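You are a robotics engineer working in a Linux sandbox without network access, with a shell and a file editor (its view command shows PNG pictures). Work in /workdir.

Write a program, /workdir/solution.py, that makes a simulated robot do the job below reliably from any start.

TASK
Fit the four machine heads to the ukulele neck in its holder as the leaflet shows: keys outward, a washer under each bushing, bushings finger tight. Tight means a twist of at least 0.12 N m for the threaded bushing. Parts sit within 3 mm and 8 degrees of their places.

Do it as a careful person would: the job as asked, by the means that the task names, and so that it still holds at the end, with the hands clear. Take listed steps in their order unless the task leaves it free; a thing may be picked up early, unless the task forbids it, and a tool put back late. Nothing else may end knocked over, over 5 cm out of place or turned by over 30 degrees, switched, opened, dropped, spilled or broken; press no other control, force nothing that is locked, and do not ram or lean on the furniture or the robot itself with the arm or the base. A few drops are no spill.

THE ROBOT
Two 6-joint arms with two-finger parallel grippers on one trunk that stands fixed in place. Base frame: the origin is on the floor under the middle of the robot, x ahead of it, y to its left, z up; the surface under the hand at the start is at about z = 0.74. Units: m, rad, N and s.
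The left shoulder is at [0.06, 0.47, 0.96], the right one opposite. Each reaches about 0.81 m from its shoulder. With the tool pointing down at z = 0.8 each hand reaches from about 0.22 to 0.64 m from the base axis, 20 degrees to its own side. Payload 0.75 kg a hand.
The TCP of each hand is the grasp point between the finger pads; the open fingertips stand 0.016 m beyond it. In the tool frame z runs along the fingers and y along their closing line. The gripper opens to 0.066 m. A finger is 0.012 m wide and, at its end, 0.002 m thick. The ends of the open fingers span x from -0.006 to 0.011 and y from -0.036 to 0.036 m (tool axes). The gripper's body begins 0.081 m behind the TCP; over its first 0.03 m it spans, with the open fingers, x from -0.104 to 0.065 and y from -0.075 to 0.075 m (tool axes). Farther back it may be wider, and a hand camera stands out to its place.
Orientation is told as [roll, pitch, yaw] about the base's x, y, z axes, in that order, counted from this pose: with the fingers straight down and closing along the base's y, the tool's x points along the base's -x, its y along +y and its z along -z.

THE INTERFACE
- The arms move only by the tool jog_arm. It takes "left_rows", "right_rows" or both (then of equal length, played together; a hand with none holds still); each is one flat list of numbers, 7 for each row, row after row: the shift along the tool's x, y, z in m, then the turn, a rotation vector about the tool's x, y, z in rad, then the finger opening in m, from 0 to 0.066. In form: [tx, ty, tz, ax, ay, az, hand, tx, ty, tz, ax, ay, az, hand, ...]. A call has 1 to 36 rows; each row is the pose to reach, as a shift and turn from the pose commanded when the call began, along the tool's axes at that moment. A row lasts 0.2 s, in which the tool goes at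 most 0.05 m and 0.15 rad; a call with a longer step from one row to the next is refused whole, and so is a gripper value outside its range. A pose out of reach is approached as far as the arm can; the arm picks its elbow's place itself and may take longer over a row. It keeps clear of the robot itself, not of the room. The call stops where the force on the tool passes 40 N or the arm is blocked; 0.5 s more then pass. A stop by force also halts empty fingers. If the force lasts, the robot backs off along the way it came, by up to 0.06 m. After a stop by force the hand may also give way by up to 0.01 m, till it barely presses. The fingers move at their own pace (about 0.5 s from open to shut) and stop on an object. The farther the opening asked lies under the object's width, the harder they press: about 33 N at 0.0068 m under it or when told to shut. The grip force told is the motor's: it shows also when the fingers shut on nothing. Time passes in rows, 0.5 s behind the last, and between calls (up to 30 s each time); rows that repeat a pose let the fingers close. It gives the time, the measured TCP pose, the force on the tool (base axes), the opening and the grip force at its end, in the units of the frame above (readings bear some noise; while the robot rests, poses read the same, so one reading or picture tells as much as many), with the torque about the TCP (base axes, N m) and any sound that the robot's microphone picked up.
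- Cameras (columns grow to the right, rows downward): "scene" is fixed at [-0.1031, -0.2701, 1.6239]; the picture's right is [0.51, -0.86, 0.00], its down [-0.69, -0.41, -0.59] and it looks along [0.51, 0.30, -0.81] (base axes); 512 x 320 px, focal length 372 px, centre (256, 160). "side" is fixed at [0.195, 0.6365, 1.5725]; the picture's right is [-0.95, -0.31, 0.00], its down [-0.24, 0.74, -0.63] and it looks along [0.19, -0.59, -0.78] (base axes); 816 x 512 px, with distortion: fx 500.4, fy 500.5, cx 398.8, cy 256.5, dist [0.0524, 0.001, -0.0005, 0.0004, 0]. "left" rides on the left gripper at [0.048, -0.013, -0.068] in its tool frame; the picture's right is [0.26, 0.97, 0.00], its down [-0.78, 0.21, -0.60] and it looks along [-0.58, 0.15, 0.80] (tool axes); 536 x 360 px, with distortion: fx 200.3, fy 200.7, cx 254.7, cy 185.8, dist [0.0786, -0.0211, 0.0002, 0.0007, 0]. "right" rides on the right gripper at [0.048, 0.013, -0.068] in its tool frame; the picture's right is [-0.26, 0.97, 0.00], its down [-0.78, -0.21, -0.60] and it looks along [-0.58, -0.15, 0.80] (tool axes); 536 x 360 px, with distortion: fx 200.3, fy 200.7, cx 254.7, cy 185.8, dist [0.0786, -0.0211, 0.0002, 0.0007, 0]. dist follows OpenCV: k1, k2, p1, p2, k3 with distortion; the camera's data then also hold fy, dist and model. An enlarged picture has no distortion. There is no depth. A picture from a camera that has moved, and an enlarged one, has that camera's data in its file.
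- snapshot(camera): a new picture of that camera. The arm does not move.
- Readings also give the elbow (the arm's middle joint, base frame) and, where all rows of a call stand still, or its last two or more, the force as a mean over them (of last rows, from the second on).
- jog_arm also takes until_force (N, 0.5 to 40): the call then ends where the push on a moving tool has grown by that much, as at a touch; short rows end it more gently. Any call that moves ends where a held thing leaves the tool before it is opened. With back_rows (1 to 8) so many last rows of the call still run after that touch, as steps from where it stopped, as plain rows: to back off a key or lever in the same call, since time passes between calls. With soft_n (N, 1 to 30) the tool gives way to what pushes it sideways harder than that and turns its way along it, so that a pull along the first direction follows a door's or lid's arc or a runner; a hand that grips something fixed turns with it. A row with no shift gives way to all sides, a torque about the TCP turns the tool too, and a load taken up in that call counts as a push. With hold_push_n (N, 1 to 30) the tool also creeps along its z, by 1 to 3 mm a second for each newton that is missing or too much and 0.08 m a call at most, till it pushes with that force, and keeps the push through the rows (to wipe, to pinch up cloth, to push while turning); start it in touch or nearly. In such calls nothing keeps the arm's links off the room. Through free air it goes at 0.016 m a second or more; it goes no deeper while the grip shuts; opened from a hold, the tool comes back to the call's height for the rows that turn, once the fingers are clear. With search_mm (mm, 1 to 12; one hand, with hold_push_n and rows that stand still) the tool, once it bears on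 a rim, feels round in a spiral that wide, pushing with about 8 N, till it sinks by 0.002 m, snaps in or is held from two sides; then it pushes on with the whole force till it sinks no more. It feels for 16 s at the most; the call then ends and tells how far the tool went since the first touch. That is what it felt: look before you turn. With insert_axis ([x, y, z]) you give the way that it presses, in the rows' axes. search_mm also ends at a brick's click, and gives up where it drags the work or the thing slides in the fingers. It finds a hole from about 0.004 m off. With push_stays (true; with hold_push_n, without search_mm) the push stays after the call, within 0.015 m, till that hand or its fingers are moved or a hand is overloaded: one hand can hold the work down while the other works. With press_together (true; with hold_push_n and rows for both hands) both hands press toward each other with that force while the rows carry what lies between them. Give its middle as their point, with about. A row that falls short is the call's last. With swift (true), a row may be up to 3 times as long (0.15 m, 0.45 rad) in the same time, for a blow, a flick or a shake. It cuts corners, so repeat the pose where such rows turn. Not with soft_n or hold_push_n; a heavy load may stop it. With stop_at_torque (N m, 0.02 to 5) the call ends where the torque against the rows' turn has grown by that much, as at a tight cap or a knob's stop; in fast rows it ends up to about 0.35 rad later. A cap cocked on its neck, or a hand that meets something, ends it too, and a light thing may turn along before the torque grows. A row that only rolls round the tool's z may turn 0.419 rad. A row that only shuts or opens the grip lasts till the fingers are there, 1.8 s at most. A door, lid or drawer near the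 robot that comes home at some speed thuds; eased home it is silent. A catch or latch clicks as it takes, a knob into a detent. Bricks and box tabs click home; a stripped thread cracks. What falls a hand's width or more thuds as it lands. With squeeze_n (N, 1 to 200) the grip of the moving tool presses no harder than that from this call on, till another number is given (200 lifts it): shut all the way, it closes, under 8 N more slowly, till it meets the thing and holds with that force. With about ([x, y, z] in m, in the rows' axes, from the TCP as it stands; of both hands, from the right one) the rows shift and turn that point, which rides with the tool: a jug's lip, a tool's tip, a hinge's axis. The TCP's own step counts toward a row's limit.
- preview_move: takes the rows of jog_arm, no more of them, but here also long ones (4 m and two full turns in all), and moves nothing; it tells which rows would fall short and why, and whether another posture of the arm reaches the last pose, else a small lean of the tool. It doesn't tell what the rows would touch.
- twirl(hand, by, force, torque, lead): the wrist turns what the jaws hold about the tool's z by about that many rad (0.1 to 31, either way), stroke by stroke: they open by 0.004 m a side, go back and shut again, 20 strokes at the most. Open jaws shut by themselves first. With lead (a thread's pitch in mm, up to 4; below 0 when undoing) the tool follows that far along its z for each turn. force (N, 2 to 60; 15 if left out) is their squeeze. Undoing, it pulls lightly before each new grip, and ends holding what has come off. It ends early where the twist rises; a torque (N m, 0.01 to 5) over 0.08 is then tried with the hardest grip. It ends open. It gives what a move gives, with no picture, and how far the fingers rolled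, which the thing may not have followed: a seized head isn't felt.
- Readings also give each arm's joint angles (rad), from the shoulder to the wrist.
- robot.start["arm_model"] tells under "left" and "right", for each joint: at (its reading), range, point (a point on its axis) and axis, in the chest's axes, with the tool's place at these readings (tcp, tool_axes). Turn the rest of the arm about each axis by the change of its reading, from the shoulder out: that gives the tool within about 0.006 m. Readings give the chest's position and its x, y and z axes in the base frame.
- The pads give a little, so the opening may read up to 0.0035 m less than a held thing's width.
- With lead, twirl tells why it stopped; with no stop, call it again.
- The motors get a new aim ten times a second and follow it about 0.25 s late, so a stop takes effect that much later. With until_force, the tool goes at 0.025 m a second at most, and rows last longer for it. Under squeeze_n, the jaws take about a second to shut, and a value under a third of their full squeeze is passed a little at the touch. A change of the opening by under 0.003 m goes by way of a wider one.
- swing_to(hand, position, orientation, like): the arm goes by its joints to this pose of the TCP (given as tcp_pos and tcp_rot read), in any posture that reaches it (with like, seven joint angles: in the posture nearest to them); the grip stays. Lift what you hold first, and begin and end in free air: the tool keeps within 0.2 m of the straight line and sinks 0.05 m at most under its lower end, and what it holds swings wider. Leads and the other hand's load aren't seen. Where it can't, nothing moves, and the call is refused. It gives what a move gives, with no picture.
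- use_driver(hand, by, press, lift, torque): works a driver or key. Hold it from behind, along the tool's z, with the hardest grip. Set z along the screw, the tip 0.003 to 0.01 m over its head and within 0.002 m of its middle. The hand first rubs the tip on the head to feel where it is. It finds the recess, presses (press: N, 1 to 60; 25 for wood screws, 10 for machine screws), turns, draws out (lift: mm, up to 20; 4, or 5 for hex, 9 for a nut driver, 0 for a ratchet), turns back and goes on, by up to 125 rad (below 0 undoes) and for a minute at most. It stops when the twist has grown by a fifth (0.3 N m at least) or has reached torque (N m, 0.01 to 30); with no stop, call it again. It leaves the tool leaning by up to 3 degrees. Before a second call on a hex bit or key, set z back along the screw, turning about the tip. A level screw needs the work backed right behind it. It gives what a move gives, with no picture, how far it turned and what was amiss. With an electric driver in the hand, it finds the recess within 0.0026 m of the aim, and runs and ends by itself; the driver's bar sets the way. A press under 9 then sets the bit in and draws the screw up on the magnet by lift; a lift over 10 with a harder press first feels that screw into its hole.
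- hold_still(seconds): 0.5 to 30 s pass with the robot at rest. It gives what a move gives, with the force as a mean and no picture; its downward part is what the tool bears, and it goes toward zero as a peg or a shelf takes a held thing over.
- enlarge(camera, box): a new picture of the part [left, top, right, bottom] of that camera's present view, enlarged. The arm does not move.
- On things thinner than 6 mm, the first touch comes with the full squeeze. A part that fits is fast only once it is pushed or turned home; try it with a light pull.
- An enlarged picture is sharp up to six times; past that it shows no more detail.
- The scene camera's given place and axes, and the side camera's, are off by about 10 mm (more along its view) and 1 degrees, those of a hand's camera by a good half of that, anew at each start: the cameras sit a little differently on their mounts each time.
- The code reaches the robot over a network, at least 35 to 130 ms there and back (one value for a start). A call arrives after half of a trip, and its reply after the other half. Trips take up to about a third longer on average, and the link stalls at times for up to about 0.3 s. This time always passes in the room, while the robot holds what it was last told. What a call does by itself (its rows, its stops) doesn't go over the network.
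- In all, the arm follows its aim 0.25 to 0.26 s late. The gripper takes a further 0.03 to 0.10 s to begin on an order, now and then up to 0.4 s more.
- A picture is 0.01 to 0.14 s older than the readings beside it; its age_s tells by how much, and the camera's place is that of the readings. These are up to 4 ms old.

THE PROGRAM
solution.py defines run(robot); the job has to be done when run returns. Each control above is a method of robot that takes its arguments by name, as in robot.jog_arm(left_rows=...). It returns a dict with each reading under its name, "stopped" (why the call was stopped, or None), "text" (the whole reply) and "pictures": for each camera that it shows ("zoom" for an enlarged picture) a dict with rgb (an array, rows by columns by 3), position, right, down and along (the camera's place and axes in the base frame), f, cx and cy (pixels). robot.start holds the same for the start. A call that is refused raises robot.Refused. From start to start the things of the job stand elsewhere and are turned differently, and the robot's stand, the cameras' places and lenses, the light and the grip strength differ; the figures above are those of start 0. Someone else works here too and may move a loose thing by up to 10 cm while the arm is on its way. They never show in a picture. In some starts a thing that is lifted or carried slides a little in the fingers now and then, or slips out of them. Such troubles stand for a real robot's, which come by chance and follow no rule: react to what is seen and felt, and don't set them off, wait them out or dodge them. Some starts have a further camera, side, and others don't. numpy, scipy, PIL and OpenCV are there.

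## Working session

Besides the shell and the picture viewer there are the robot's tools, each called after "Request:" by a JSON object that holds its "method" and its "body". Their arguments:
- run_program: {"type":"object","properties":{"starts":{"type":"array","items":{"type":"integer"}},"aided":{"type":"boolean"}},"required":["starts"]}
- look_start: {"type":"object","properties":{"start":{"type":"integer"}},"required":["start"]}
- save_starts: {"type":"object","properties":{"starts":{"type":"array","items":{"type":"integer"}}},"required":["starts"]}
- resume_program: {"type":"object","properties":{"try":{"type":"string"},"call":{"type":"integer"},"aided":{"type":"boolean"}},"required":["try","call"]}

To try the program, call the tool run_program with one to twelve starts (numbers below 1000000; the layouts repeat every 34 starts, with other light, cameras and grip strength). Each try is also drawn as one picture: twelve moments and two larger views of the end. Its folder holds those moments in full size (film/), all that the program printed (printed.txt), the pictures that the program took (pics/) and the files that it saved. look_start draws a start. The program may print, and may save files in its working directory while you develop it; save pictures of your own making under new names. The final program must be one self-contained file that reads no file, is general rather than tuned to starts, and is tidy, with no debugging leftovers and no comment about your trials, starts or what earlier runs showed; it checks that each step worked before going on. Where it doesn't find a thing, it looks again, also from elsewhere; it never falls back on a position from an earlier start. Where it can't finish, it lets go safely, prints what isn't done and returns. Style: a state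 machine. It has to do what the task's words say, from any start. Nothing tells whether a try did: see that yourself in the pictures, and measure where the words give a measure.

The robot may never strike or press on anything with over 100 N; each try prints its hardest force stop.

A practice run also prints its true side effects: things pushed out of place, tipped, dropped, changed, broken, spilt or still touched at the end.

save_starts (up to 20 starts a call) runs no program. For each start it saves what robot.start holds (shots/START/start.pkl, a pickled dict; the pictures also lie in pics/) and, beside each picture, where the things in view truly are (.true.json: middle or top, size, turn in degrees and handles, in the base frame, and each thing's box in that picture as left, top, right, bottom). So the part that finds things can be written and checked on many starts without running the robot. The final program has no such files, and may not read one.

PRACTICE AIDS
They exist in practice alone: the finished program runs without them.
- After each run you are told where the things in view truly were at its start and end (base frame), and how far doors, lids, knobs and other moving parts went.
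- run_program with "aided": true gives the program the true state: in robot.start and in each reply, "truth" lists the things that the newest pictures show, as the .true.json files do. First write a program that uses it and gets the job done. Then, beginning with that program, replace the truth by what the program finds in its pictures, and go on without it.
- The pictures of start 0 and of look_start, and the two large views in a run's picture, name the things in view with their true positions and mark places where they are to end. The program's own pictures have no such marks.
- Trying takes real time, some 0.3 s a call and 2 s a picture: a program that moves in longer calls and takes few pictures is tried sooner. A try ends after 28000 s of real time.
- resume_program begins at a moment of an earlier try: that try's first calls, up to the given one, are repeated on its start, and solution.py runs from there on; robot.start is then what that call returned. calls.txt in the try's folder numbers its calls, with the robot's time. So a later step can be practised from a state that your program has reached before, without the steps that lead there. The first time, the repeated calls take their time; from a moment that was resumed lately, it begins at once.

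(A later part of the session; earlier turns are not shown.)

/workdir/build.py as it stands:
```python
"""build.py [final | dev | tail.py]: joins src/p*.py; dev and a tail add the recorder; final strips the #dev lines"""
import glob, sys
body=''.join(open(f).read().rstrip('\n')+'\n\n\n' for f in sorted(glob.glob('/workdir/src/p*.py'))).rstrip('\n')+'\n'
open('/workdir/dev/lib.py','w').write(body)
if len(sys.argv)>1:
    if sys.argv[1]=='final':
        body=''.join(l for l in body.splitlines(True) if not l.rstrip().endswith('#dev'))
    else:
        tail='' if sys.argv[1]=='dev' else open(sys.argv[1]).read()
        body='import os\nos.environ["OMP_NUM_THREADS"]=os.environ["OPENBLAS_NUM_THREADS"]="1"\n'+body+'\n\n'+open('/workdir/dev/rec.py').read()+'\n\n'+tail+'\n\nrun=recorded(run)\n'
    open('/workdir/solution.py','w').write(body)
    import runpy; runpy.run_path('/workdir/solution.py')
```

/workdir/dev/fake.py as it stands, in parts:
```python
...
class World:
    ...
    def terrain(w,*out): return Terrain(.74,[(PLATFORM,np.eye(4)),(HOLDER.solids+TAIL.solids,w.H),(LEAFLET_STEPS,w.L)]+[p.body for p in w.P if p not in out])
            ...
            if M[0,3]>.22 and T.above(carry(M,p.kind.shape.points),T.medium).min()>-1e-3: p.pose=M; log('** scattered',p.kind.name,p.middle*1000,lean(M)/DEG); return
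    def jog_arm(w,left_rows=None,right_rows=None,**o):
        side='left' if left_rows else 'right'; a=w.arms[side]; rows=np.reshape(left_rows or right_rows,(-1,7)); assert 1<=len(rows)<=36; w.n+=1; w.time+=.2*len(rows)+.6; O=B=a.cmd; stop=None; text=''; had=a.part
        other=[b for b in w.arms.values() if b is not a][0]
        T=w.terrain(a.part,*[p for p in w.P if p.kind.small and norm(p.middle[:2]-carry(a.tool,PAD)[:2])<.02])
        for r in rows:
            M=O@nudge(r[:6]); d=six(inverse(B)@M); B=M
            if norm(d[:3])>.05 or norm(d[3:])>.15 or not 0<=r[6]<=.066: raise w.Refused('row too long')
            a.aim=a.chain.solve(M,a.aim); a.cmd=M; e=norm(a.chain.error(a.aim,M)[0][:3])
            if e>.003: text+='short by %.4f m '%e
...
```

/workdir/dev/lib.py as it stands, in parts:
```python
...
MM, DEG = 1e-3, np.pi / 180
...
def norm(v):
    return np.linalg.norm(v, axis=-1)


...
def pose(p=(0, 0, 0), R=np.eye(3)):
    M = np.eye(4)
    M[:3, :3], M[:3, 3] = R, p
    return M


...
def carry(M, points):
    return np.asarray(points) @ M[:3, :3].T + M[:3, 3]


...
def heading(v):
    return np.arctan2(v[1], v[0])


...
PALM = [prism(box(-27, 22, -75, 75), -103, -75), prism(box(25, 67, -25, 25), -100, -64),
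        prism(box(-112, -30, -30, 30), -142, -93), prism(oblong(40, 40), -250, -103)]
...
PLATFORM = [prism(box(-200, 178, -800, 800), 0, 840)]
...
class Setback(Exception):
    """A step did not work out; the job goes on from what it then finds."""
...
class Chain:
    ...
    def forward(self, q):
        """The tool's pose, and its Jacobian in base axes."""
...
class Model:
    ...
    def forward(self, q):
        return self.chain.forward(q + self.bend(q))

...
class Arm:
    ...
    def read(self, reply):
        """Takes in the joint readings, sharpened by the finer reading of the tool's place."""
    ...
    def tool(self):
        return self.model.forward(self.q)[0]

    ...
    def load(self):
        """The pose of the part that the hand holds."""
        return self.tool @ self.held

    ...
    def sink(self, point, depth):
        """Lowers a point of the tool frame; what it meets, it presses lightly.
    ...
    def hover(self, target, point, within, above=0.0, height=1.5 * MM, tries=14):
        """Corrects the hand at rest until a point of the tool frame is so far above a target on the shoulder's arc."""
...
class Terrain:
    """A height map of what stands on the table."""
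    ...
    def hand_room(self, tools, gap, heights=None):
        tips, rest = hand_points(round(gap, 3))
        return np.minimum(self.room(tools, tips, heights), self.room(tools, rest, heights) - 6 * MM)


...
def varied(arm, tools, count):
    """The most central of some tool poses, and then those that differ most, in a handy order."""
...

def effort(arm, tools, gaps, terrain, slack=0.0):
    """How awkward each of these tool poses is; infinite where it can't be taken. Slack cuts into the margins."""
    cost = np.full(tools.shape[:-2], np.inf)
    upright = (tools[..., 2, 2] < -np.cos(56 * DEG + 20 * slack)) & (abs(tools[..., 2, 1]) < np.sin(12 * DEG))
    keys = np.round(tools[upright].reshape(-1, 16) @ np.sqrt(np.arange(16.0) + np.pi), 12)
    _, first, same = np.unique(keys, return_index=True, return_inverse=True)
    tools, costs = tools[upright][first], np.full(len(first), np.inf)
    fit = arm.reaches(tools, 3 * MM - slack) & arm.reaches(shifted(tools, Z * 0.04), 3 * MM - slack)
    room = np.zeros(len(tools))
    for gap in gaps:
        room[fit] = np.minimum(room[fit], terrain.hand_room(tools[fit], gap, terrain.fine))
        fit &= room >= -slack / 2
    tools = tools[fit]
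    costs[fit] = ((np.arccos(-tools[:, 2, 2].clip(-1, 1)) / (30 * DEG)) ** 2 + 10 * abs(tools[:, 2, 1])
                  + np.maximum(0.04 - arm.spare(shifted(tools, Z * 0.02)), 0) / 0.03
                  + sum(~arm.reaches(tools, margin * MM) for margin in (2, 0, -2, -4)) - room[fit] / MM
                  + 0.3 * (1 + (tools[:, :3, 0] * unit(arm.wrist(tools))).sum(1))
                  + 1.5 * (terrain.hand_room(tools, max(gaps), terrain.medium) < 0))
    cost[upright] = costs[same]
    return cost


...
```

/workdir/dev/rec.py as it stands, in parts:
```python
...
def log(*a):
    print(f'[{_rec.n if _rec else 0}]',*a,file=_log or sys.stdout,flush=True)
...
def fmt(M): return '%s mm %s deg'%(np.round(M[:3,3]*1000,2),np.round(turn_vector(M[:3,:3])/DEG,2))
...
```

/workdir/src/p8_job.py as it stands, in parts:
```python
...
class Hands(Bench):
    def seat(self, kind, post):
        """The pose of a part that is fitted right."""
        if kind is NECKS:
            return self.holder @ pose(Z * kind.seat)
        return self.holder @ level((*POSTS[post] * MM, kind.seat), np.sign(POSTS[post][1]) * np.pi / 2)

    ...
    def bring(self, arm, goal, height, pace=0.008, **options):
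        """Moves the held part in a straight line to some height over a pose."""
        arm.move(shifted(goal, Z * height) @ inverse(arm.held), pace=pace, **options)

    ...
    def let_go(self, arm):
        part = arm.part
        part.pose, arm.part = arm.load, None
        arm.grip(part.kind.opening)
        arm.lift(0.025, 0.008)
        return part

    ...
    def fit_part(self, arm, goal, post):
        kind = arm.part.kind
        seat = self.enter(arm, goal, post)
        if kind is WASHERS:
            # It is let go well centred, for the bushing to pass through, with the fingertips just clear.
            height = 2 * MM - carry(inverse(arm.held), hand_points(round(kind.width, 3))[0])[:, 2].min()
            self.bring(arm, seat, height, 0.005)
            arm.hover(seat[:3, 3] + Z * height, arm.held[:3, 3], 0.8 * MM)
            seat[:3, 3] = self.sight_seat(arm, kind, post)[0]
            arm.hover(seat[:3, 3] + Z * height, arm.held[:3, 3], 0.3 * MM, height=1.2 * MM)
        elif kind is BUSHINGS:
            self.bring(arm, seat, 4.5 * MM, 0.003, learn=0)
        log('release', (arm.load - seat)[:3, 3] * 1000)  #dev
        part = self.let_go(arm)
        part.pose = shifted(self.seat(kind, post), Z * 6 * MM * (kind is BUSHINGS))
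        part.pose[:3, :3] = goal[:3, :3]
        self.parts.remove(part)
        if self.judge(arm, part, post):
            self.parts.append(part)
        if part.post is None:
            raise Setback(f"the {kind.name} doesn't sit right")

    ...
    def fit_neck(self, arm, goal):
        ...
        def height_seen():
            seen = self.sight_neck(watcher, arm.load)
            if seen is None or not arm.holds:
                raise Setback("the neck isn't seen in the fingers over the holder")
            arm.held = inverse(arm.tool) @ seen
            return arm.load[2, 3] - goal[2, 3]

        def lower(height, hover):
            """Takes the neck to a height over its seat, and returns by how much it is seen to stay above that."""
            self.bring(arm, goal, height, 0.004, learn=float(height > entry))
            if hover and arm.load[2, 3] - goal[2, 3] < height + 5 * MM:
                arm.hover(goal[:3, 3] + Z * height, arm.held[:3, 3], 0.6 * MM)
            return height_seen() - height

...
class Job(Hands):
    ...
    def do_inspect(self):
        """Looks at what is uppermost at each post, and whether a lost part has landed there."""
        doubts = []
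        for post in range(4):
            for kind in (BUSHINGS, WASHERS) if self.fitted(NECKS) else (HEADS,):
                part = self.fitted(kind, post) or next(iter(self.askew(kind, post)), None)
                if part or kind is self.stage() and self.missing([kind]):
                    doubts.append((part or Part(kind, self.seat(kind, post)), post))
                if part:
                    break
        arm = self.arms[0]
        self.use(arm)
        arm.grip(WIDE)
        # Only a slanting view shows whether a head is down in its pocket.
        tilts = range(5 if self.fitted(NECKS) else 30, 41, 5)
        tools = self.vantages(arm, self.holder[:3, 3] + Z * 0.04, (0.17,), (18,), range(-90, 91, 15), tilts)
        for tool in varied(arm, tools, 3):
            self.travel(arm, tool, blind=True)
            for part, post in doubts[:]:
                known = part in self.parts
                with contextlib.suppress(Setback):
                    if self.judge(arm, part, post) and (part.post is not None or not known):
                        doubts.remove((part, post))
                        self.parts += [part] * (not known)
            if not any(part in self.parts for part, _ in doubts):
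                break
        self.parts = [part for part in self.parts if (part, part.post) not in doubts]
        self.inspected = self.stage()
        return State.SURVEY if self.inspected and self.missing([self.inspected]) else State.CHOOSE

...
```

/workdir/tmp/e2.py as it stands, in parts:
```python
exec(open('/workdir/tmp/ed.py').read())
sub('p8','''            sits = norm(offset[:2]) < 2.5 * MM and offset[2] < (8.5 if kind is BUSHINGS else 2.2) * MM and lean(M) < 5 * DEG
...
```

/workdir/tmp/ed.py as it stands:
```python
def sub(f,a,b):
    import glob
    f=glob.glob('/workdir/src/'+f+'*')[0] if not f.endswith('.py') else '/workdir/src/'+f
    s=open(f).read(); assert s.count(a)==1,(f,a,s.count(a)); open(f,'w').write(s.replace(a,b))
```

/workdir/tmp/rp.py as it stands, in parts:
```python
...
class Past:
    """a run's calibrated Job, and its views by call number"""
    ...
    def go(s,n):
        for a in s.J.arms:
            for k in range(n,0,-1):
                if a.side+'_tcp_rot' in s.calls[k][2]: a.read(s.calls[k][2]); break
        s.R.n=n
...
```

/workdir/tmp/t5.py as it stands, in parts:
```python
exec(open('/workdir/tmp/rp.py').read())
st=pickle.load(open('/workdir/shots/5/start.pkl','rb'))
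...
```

```bash
cd /workdir && cat > tmp/e3.py <<'E'
exec(open('/workdir/tmp/ed.py').read())
s=open('/workdir/src/p8_job.py').read()
a=s.index('        def lower(height, hover):'); b=s.index('        part = self.let_go(arm)\n        self.judge_neck')
s=s[:a]+'''        def lower(height):
            """Takes the neck to a height over its seat."""
            self.bring(arm, goal, height, 0.004, learn=float(height > entry))
            if arm.load[2, 3] - goal[2, 3] < height + 5 * MM:
                arm.hover(goal[:3, 3] + Z * height, arm.held[:3, 3], 0.6 * MM)
            if height_seen() > height + 5 * MM and height < entry:
                raise Setback("the neck catches on the posts")

        height_seen()
        for ledge, name in ((entry, "posts"), (7.5 * MM, "heads")):
            lower(ledge + 5 * MM)
            for _ in range(4):
                lower(ledge + 3.5 * MM)
                arm.hover(goal[:3, 3] + Z * ledge, arm.held[:3, 3], 0.5 * MM, 3 * MM)
                arm.sink(arm.held[:3, 3], 12 * MM)
                if height_seen() < ledge - 3 * MM:
                    break
            else:
                raise Setback(f"the neck catches on the {name}")
'''+s[b:]
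open('/workdir/src/p8_job.py','w').write(s)
sub('p8','''        for tool in varied(arm, tools, 3):
''','''        for tool in np.roll(varied(arm, tools, 4), -self.tries, axis=0):
''')
E
python3 tmp/e3.py; python3 build.py; python3 -c "
import numpy as np; print(list(np.roll([],-2,axis=0)))"; cat runs/039_start221/printed.txt runs/039_start209/printed.txt | uniq -c; grep -h -B6 -A3 "arm fell short" runs/03[5-8]_*/log.txt | cut -c1-220
```

```text
[]
      5 Pick: the left arm fell short.
      1 Done: all parts are fitted and the bushings are tight.
      1 Choose: no machine head can be taken to its place.
      1 Choose: no washer can be taken to its place.
      1 Place: the washer has turned in the fingers.
     13 Tighten: no hand has room to turn the bushing.
      1 Not done - bushing: 3 not fitted; bushing: 1 not tight.
[757] post merit 0.63 len 0.048 [ 0.2  -0.87  0.01]
[757] fitted bushing 0 merit 0.80 [-0.48  0.51  0.6 ] lean 0.4 yaw 4.2
[758] STATE CHOOSE time 1200.5 cpu 108
[758] PLAN bushing left post 2 cost 0.1 from [243.16   0.69 747.83] lean 0 tilt 5 to [473.9   96.4  783.72] lean 0
[758] STATE PICK time 1200.5 cpu 108
[761] examine bushing merit 0.67 len 160 lean 0 [243.16   0.69 747.83] [ 0.14 -2.55  0.34] mm [-0.01 -0.   -0.1 ] deg [(0, 0.32), (0, 0.67)]
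[762] SETBACK the left arm fell short
[762] STATE RECOVER time 1207.7 cpu 109
[763] STATE CHOOSE time 1209.7 cpu 109
[763] PLAN bushing left post 2 cost 0.7 from [244.5   -1.48 748.17] lean 0 tilt 5 to [473.9   96.4  783.72] lean 0
```

View /workdir/runs/039_start221/film.png

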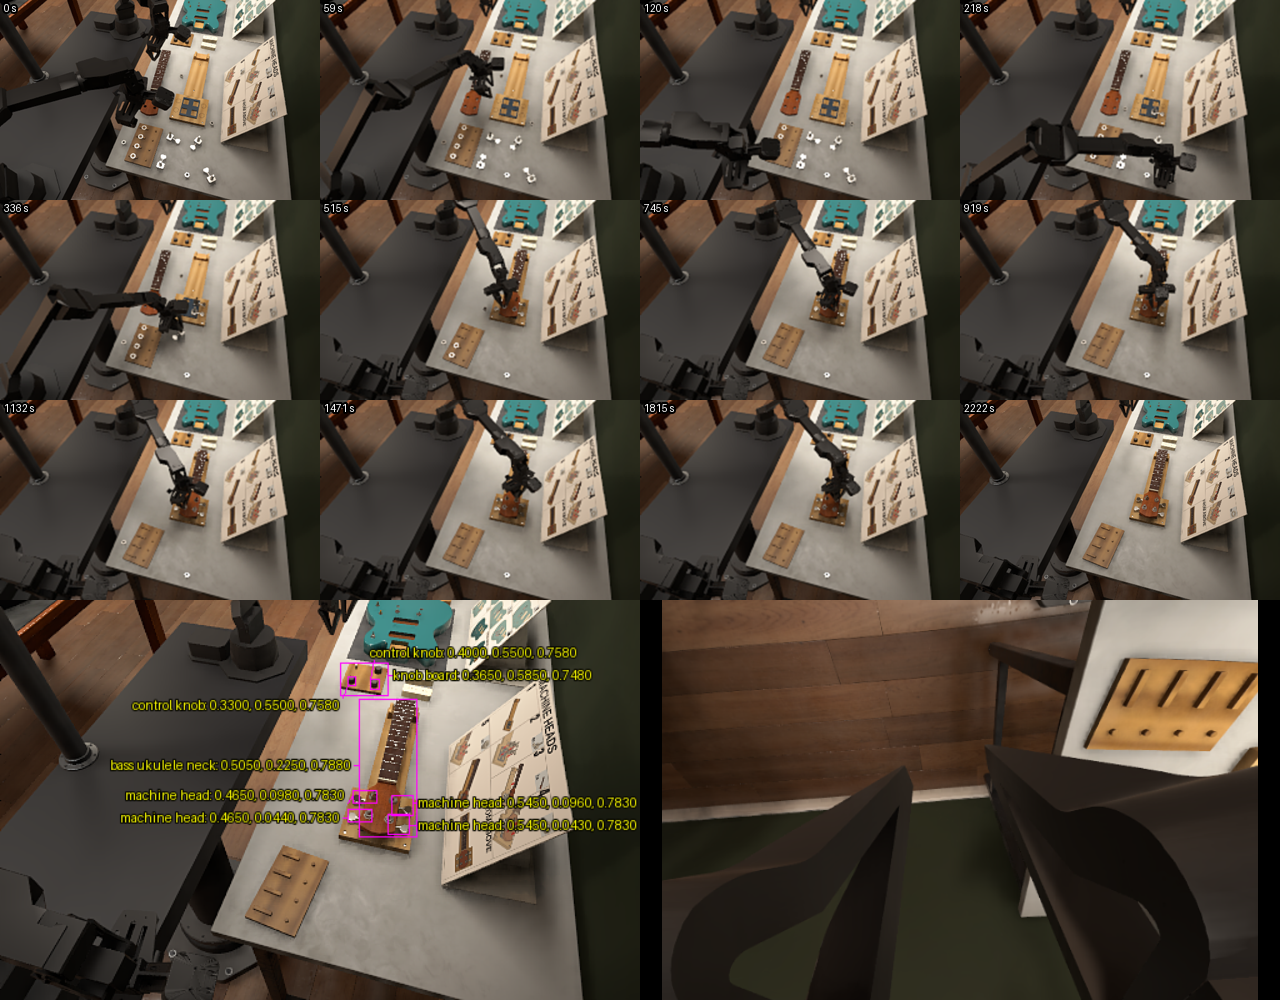

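```bash
cd /workdir && grep -l "arm fell short" runs/0[23]*/log.txt; cat > tmp/t6.py <<'E'
exec(open('/workdir/tmp/rp.py').read())
for f in sorted(glob.glob('/workdir/runs/03*/log.txt')):
    t=open(f).read()
    ns=[int(x) for x in re.findall(r'\[(\d+)\] SETBACK the \w+ arm fell short',t)]
    if not ns: continue
    P=Past(f.split('/')[-2])
    for n in ns:
        name,kw,r=P.calls[n]; side='left' if 'left_rows' in kw else 'right'
        print(f,n,r['text'][:500].replace('\n',' | '))
        P.go(n); a=P.J.arms[side=='right']; tool=a.chain.forward(a.q)[0]
        print(fmt(tool),'yaw',heading(-tool[:,0])/DEG,'q',a.q,'gap',a.gap)
        pts=np.vstack([carry(tool,s.corners) for s in PALM]); d=np.maximum(np.c_[pts[:,0]-0.178,pts[:,2]-0.84],0); print('palm to platform',norm(d).min(), pts[norm(d).argmin()])
E
python3 tmp/t6.py 2>&1 | cut -c1-700; sed -n 1,82p src/p5_bench.py; python3 -c "
import json,glob
for t in json.load(open(glob.glob('/workdir/shots/17/pics/*scene*.true.json')[0]))['things']:
    if 'bush' in t['name']: print(str(t)[:160])"
```

```text
runs/033_start14/log.txt
runs/033_start18/log.txt
runs/034_start83/log.txt
runs/035_start106/log.txt
/workdir/runs/033_start14/log.txt 131 time: 310.1 | left_tcp_pos: [0.2976, 0.4528, 1.0031] | left_tcp_rot: [0.042, -0.021, -0.189] | left_force: [3.7, -0.6, 0.3] | left_torque: [-0.04, -0.1, 0.04] | left_finger_gap: 0.066 | left_grasp_force: 0.1 | left_joint angles: [0.105, -0.398, 0.0, 2.161, -0.04, 1.356, -0.075] | left_elbow: [-0.0011, 0.4757, 1.2599] | right_tcp_pos: [0.4227, -0.1491, 0.84] | right_tcp_rot: [-0.031, -0.649, 0.7] | right_force: [6.9, 6.8, -5.5] | right_torque: [-0.18, 0.1, -0.1] | right_finger_gap: 0.0088 | right_grasp_force: 28.8 | right_joi
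[ 422.69 -149.1   840.  ] mm [-48.58 135.34  14.46] deg yaw 40.10009995244279 q [ 0.75  0.36  2.04 -0.57  0.11  0.61] gap 0.0088
palm to platform 0.14508803410022733 [ 0.32 -0.2   0.88]
/workdir/runs/033_start18/log.txt 144 time: 288.7 | left_tcp_pos: [0.2974, 0.4457, 1.0044] | left_tcp_rot: [-0.023, -0.03, -0.251] | left_force: [0.3, -1.6, 0.3] | left_torque: [0.04, -0.02, 0.01] | left_finger_gap: 0.066 | left_grasp_force: 0.0 | left_joint angles: [0.08, -0.398, 0.0, 2.155, 0.028, 1.36, -0.178] | left_elbow: [-0.001, 0.4751, 1.2599] | right_tcp_pos: [0.5503, -0.2015, 0.8232] | right_tcp_rot: [0.065, -0.736, 0.427] | right_force: [10.4, 5.4, -6.6] | right_torque: [-0.1, 0.24, 0.09] | right_finger_gap: 0.0086 | right_grasp_force: 32.9 | right_jo
[ 550.29 -201.5   823.2 ] mm [-31.08 135.2   15.72] deg yaw 24.46491302138607 q [ 0.49  0.57  1.78  0.34  0.06 -0.29] gap 0.0086
palm to platform 0.2310352250152141 [ 0.36 -0.26  0.98]
/workdir/runs/034_start83/log.txt 151 time: 360.7 | left_tcp_pos: [0.1333, 0.4014, 0.9504] | left_tcp_rot: [0.042, -0.234, -0.066] | left_force: [-1.3, 3.4, -1.6] | left_torque: [-0.25, 0.02, -0.06] | left_finger_gap: 0.066 | left_grasp_force: 0.1 | left_joint angles: [1.225, -1.0, 0.0, 2.662, -0.232, 1.428, 1.19] | left_elbow: [-0.015, 0.6768, 1.1717] | left hand out of reach, approached as far as the arm can: row 5 (row 5: the arm would meet the robot's body; short by 0.019 m and 0.087 rad) | right_tcp_pos: [0.3074, -0.4467, 0.9966] | right_tcp_rot: [-
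[133.27 401.42 950.42] mm [  5.09 166.41   2.85] deg yaw -3.7846035985563575 q [ 1.22 -1.    2.66 -0.23  1.43  1.19] gap 0.066
palm to platform 0.15605208600107112 [0.05 0.38 1.  ]
/workdir/runs/035_start106/log.txt 762 time: 1207.7 | left_tcp_pos: [0.2419, -0.0105, 0.7681] | left_tcp_rot: [0.086, -0.087, -1.674] | left_force: [-0.2, 2.5, 2.6] | left_torque: [0.16, -0.02, 0.01] | left_finger_gap: 0.0324 | left_grasp_force: 0.1 | left_joint angles: [1.223, 0.744, 0.0, 1.449, -0.054, 0.838, -0.412] | left_elbow: [0.1441, 0.2379, 1.141] | left hand out of reach, approached as far as the arm can: row 6 (row 6: the arm would meet the robot's body; short by 0.009 m and 0.0 rad) | right_tcp_pos: [0.2969, -0.4474, 1.0006] | right_tcp_rot: [
[241.9  -10.51 768.1 ] mm [128.27 116.12  -0.59] deg yaw -95.90362741935104 q [ 1.22  0.74  1.45 -0.05  0.84 -0.41] gap 0.0324
palm to platform 0.0 [ 0.16 -0.02  0.84]
# ---------------------------------------------------------------------------------------------
# The room that the hands move in
# ---------------------------------------------------------------------------------------------


def lattice(solid, step):
    """Points all over a four-sided solid."""
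    def between(a, b):
        count = int(np.ceil(norm(b - a).max() / step)) + 1
        return np.linspace(a, b, count)
    layers = between(solid.lower, solid.upper)
    return np.vstack([between(between(a, b), between(d, c)).reshape(-1, 3) for a, b, c, d in layers])


@functools.lru_cache(32)
def hand_points(gap):
    """The fingertips, finely, and the rest of the hand up to the wrist, coarsely."""
    fingers = hand_solids(gap)
    tips = np.vstack([lattice(solid, 5 * MM) for solid in fingers[::2]])
    rest = np.vstack([lattice(solid, 24 * MM) for solid in PALM + fingers[1::2]])
    return tips, rest[rest[:, 2] < -20 * MM]


class Terrain:
    """A height map of what stands on the table."""

    LOW, GRAIN, SIZE = np.array([-0.2, -0.8]), 2 * MM, (600, 800)

    def __init__(self, table, things):
        heights = np.full(self.SIZE, table, np.float32)
        blocks = sorted((carry(M, solid.corners) for solids, M in things for solid in solids),
                        key=lambda corners: corners[:, 2].max())
        for corners in blocks:
            squares = np.round((corners[:, :2] - self.LOW)[:, ::-1] / self.GRAIN * 16).astype(np.int32)
            cv2.fillConvexPoly(heights, cv2.convexHull(squares), max(table, float(corners[:, 2].max())), shift=4)
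        self.table, self.heights = table, heights
        self.fine, self.medium, self.coarse = (
            cv2.dilate(heights, cv2.getStructuringElement(cv2.MORPH_ELLIPSE, (n, n))) for n in (3, 7, 15))

    def above(self, points, heights):
        squares = np.round((points[..., :2] - self.LOW) / self.GRAIN).astype(int)
        squares = np.clip(squares, 0, np.array(self.SIZE) - 1)
        return points[..., 2] - heights[squares[..., 0], squares[..., 1]]

    def room(self, poses, points, heights=None):
        """For each pose, how far it may sink before one of its points meets something."""
        if len(poses) > 200:
            return np.concatenate([self.room(some, points, heights) for some in np.array_split(poses, len(poses) // 100)])
        placed = points @ np.swapaxes(poses[..., :3, :3], -1, -2) + poses[..., None, :3, 3]
        return self.above(placed, self.coarse if heights is None else heights).min(-1)

    def hand_room(self, tools, gap, heights=None):
        tips, rest = hand_points(round(gap, 3))
        return np.minimum(self.room(tools, tips, heights), self.room(tools, rest, heights) - 6 * MM)


def route(arm, goal, terrain, load=None, margin=12 * MM):
    """Tool poses that lead up, across and down to the goal, no higher than they need be."""
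    start, routes = arm.tool, []
    for back in (0.0, 0.08, 0.16):
        line = np.array([start, *arm.line(start, goal, 15 * MM)])
        steps = np.arange(len(line))
        line[:, 0, 3] -= back * np.sin(np.pi * steps / steps[-1])
        for _ in range(3):
            room = terrain.hand_room(line, arm.opening)
            if load is not None:
                room = np.minimum(room, terrain.room(line, load))
            needed = line[:, 2, 3] + np.maximum(margin - room, 0)
            slack = 8 * MM * np.maximum(abs(steps - steps[:, None]) - 2, 0)
            line[:, 2, 3] = np.maximum(line[:, 2, 3], (np.where(room < margin, needed, 0) - slack).max(1))
            line = np.array([arm.within_reach(M) for M in line])
        routes.append((line[:, 2, 3].max() + back / 2 + (not arm.reaches(line, -0.008).all()), line))
        if line[:, 2, 3].max() < max(start[2, 3], goal[2, 3]) + 0.08:
            break
    line = min(routes, key=lambda pair: pair[0])[1]
    across = [line[0]]
    for M, after in zip(line[1:-1], line[2:]):
        step = six(inverse(across[-1]) @ after)
        if norm(step[:3]) > 0.04 or norm(step[3:]) > 0.115:
            across.append(M)
    return [line[0], *across, line[-1], line[-1], goal]

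{'name': 'threaded bushing', 'centre': [0.424, 0.27, 0.747], 'size': [0.017, 0.02, 0.014], 'yaw': 140.0, 'tilt': 0, 'foot_top_z': [0.74, 0.753]}
{'name': 'threaded bushing', 'centre': [0.27, -0.171, 0.747], 'size': [0.017, 0.02, 0.014], 'yaw': 15.0, 'tilt': 0, 'foot_top_z': [0.74, 0.753], 'box': [186, 27
{'name': 'threaded bushing', 'centre': [0.614, 0.018, 0.747], 'size': [0.017, 0.02, 0.014], 'yaw': 139.0, 'tilt': 0, 'foot_top_z': [0.74, 0.753], 'box': [297, 1
{'name': 'threaded bushing', 'centre': [0.551, -0.236, 0.747], 'size': [0.017, 0.02, 0.014], 'yaw': -148.0, 'tilt': 0, 'foot_top_z': [0.74, 0.753], 'box': [322,
```

```bash
cd /workdir && cat > tmp/e4.py <<'E'
exec(open('/workdir/tmp/ed.py').read())
sub('p6','''def effort(arm, tools, gaps, terrain, slack=0.0):''','''# The robot keeps clear of its platform by its own readings, which are off, so it may refuse a pose in this zone.
NEAR_PLATFORM = Terrain(0.0, [(PLATFORM, pose((6 * MM, 0, 12 * MM)))])


def effort(arm, tools, gaps, terrain, slack=0.0):''')
sub('p6','''                  + 1.5 * (terrain.hand_room(tools, max(gaps), terrain.medium) < 0))
''','''                  + 1.5 * (terrain.hand_room(tools, max(gaps), terrain.medium) < 0)
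                  + 2.5 * (NEAR_PLATFORM.hand_room(tools, max(gaps)) < 0))
''')
E
python3 tmp/e4.py; python3 build.py; (python3 dev/fake.py 17 4 6 ; SNAG=2 python3 dev/fake.py 1) > tmp/f1.txt 2>&1 &
cd /workdir; sleep 2; (python3 dev/fake.py -d 3 5 7 ; MIS=1 python3 dev/fake.py 10; MIS=2 python3 dev/fake.py 11) > tmp/f2.txt 2>&1; wait; cat tmp/f1.txt tmp/f2.txt | cut -c1-230
```

```text
== 17 
Done: all parts are fitted and the bushings are tight.
   sh 1.140 wp 0.39 calls 1046 pics 228 sim 1717 cpu 42 fitted 13 tight 4 relays 7 maxcost 9.8 spanner [('l', '25'), ('l', '14'), ('l', '14'), ('l', '5')] hits {}
== 4 
Done: all parts are fitted and the bushings are tight.
   sh 1.095 wp 0.45 calls 964 pics 206 sim 1636 cpu 39 fitted 13 tight 4 relays 3 maxcost 35.2 spanner [('l', '12'), ('l', '2'), ('l', '5'), ('l', '0')] hits {}
== 6 
Done: all parts are fitted and the bushings are tight.
   sh 0.979 wp 0.41 calls 916 pics 199 sim 1538 cpu 27 fitted 13 tight 4 relays 0 maxcost 3.6 spanner [('r', '20'), ('l', '14'), ('r', '12'), ('l', '5')] hits {}
== 1 
Place: snag.
Place: snag.
Done: all parts are fitted and the bushings are tight.
   sh 1.106 wp 0.47 calls 1075 pics 236 sim 1791 cpu 39 fitted 13 tight 4 relays 7 maxcost 7.5 spanner [('l', '22'), ('l', '14'), ('l', '12'), ('l', '2')] hits {}
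== 5 
Place: slipped out.
Done: all parts are fitted and the bushings are tight.
   sh 1.109 wp 0.34 calls 1047 pics 249 sim 2170 cpu 38 fitted 13 tight 4 relays 3 maxcost 12.4 spanner [('r', '45'), ('r', '35'), ('l', '32'), ('l', '22')] hits {}
== 7 
Place: the machine head doesn't sit right.
Place: slipped out.
Place: the washer has turned in the fingers.
Recover: slipped out.
Done: all parts are fitted and the bushings are tight.
   sh 1.106 wp 0.26 calls 1157 pics 286 sim 1879 cpu 48 fitted 13 tight 4 relays 5 maxcost 9.8 spanner [('l', '0'), ('l', '0'), ('l', '5'), ('l', '0')] hits {443: np.float64(-2.1), 444: np.float64(-2.1), 472: np.float64(-2.2), 473
== 10 
Place: the machine head doesn't sit right.
Place: the neck doesn't sit right.
Place: the washer doesn't sit right.
Place: the bushing doesn't sit right.
Done: all parts are fitted and the bushings are tight.
   sh 1.066 wp 0.31 calls 940 pics 209 sim 1605 cpu 28 fitted 13 tight 4 relays 0 maxcost 6.5 spanner [('r', '20'), ('l', '12'), ('r', '12'), ('l', '5')] hits {}
== 11 
Place: the machine head doesn't sit right.
Place: the neck doesn't sit right.
Place: the washer doesn't sit right.
Place: the bushing doesn't sit right.
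Done: all parts are fitted and the bushings are tight.
   sh 1.105 wp 0.38 calls 969 pics 230 sim 1619 cpu 28 fitted 13 tight 4 relays 0 maxcost 5.8 spanner [('r', '20'), ('l', '12'), ('r', '12'), ('l', '5')] hits {}
```

```bash
cd /workdir && grep PLAN tmp/fake4.txt | awk '{for(i=1;i<=NF;i++) if($i=="cost" && $(i+1)>5) print}' | cut -c1-170; grep "PLAN bush" tmp/fake4.txt | cut -c1-170; grep -B3 -A1 "HIT" tmp/fake7.txt | cut -c1-150 | head -20; grep PLAN runs/035_start106/log.txt | awk '{for(i=1;i<=NF;i++) if($i=="cost" && $(i+1)>5) print}' | cut -c1-170
```

```text
[93] PLAN machine head right post None cost 11.3 from [ 652.12 -114.9   764.99] lean 0 tilt 30 to [ 478.4  -123.84  740.  ] lean 0
[101] PLAN machine head right post None cost 9.6 held to [ 478.4  -123.84  740.  ] lean 0
[196] PLAN washer right post 2 cost 6.3 from [ 265.02 -127.94  758.8 ] lean 0 tilt 35 to [473.46  97.92 788.  ] lean 0
[758] PLAN bushing right post None cost 35.2 from [432.   -45.92 746.62] lean 180 tilt 5 to [ 420.   -119.29  753.5 ] lean 180
[766] PLAN bushing right post None cost 32.5 held to [410.   -69.29 753.5 ] lean 180
[775] PLAN bushing right post None cost 29.0 from [410.   -69.29 746.75] lean 180 tilt 50 to [ 423.38 -155.14  748.5 ] lean 90
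[783] PLAN bushing right post None cost 19.3 held to [ 425.85 -142.67  748.5 ] lean 90
[793] PLAN bushing right post 3 cost 12.5 from [ 420.   -139.29  748.5 ] lean 90 tilt 45 to [427.47  97.5  782.6 ] lean 0
[801] PLAN bushing right post 3 cost 5.4 held to [427.47  97.5  782.6 ] lean 0
[284] PLAN bushing left post 0 cost 0.7 from [334.9   -6.88 746.67] lean 0 tilt 10 to [473.95  43.92 782.6 ] lean 0
[291] PLAN bushing left post 0 cost 0.5 held to [473.95  43.92 782.6 ] lean 0
[441] PLAN bushing left post 2 cost 1.1 from [247.98   1.85 746.6 ] lean 0 tilt 15 to [473.46  97.92 782.6 ] lean 0
[448] PLAN bushing left post 2 cost 0.5 held to [473.46  97.92 782.6 ] lean 0
[598] PLAN bushing right post 1 cost 1.8 from [397.08 -87.93 746.86] lean 0 tilt 20 to [427.96  43.5  782.6 ] lean 0
[606] PLAN bushing right post 1 cost 1.3 held to [427.96  43.5  782.6 ] lean 0
[758] PLAN bushing right post None cost 35.2 from [432.   -45.92 746.62] lean 180 tilt 5 to [ 420.   -119.29  753.5 ] lean 180
[766] PLAN bushing right post None cost 32.5 held to [410.   -69.29 753.5 ] lean 180
[775] PLAN bushing right post None cost 29.0 from [410.   -69.29 746.75] lean 180 tilt 50 to [ 423.38 -155.14  748.5 ] lean 90
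[783] PLAN bushing right post None cost 19.3 held to [ 425.85 -142.67  748.5 ] lean 90
[793] PLAN bushing right post 3 cost 12.5 from [ 420.   -139.29  748.5 ] lean 90 tilt 45 to [427.47  97.5  782.6 ] lean 0
[801] PLAN bushing right post 3 cost 5.4 held to [427.47  97.5  782.6 ] lean 0
[440]   hover [-0.78  0.9   0.02]
[441]   hover [-0.78  0.9   0.02]
[442]   hover [-0.41  0.49  0.03]
[443] ** HIT left -2.11925255687917 [0.35 0.15 0.75]
[443] ** HIT left -2.119252691700657 [0.35 0.15 0.75]
[443] ** HIT left -2.11925269170532 [0.35 0.15 0.75]
[444] ** HIT left -2.08713156766982 [0.35 0.15 0.75]
[444] ** HIT left -2.08713156766982 [0.35 0.15 0.75]
[444] gap 0.02 [-1.57 -0.81  2.43] mm [ 0.23 -0.44  0.01] deg
--
[469]   hover [-0.85  0.38  0.04]
[470]   hover [-0.85  0.38  0.04]
[471]   hover [-0.59  0.25  0.04]
[472] ** HIT left -2.1948987283804122 [0.55 0.21 0.75]
[472] ** HIT left -2.1948994495536445 [0.55 0.21 0.75]
[472] ** HIT left -2.1948994496326923 [0.55 0.21 0.75]
[473] ** HIT left -2.136125400258093 [0.55 0.21 0.75]
[473] ** HIT left -2.136125400258315 [0.55 0.21 0.75]
[473] gap 0.02 [0.34 1.47 2.46] mm [-0.42  0.08 -0.  ] deg
[183] PLAN machine head left post 2 cost 6.5 from [466.54 -88.17 766.6 ] lean 0 tilt 40 to [473.9   96.4  759.12] lean 0
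[237] PLAN machine head right post None cost 11.1 from [ 649.38 -115.62  766.13] lean 0 tilt 30 to [ 530.   -207.55  741.12] lean 0
[246] PLAN machine head right post None cost 9.7 held to [ 530.   -207.55  741.12] lean 0
[389] PLAN washer right post 2 cost 6.3 from [ 261.76 -174.81  759.88] lean 0 tilt 35 to [473.9   96.4  789.12] lean 0
[402] PLAN washer right post 2 cost 5.2 held to [473.9   96.4  789.12] lean 0
[1175] PLAN bushing right post None cost 36.1 from [428.24 -47.65 747.97] lean 180 tilt 10 to [ 480.   -100.75  754.62] lean 180
[1189] PLAN bushing right post None cost 32.5 held to [ 410.   -140.75  754.62] lean 180
[1199] PLAN bushing right post None cost 32.5 from [ 410.   -140.75  747.87] lean 180 tilt 40 to [423.38 -76.6  749.63] lean 90
[1206] PLAN bushing right post None cost 20.2 held to [ 413.38 -146.6   749.63] lean 90
[1217] PLAN bushing right post 3 cost 13.0 from [ 410.   -140.75  749.63] lean 90 tilt 45 to [427.9   96.09 783.72] lean 0
[1228] PLAN bushing right post 3 cost 5.4 held to [427.9   96.09 783.72] lean 0
[1354] PLAN bushing right post 3 cost 15.7 from [ 417.24 -140.49  749.85] lean 90 tilt 35 to [427.9   96.09 783.72] lean 0
[1364] PLAN bushing right post None cost 13.8 held to [415.44 -73.89 746.51] lean 69
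[1379] PLAN bushing left post 3 cost 9.2 from [410.   -70.75 748.98] lean 69 tilt 34 to [427.9   96.09 783.72] lean 0
[1388] PLAN bushing left post 3 cost 16.2 from [406.54 -70.61 749.88] lean 90 tilt 35 to [427.9   96.09 783.72] lean 0
[1397] PLAN bushing left post 3 cost 7.5 held to [427.9   96.09 783.72] lean 0
```

```bash
cd /workdir && python3 build.py dev && cp -r src src_ctx13a
```

```text
(no output)
```

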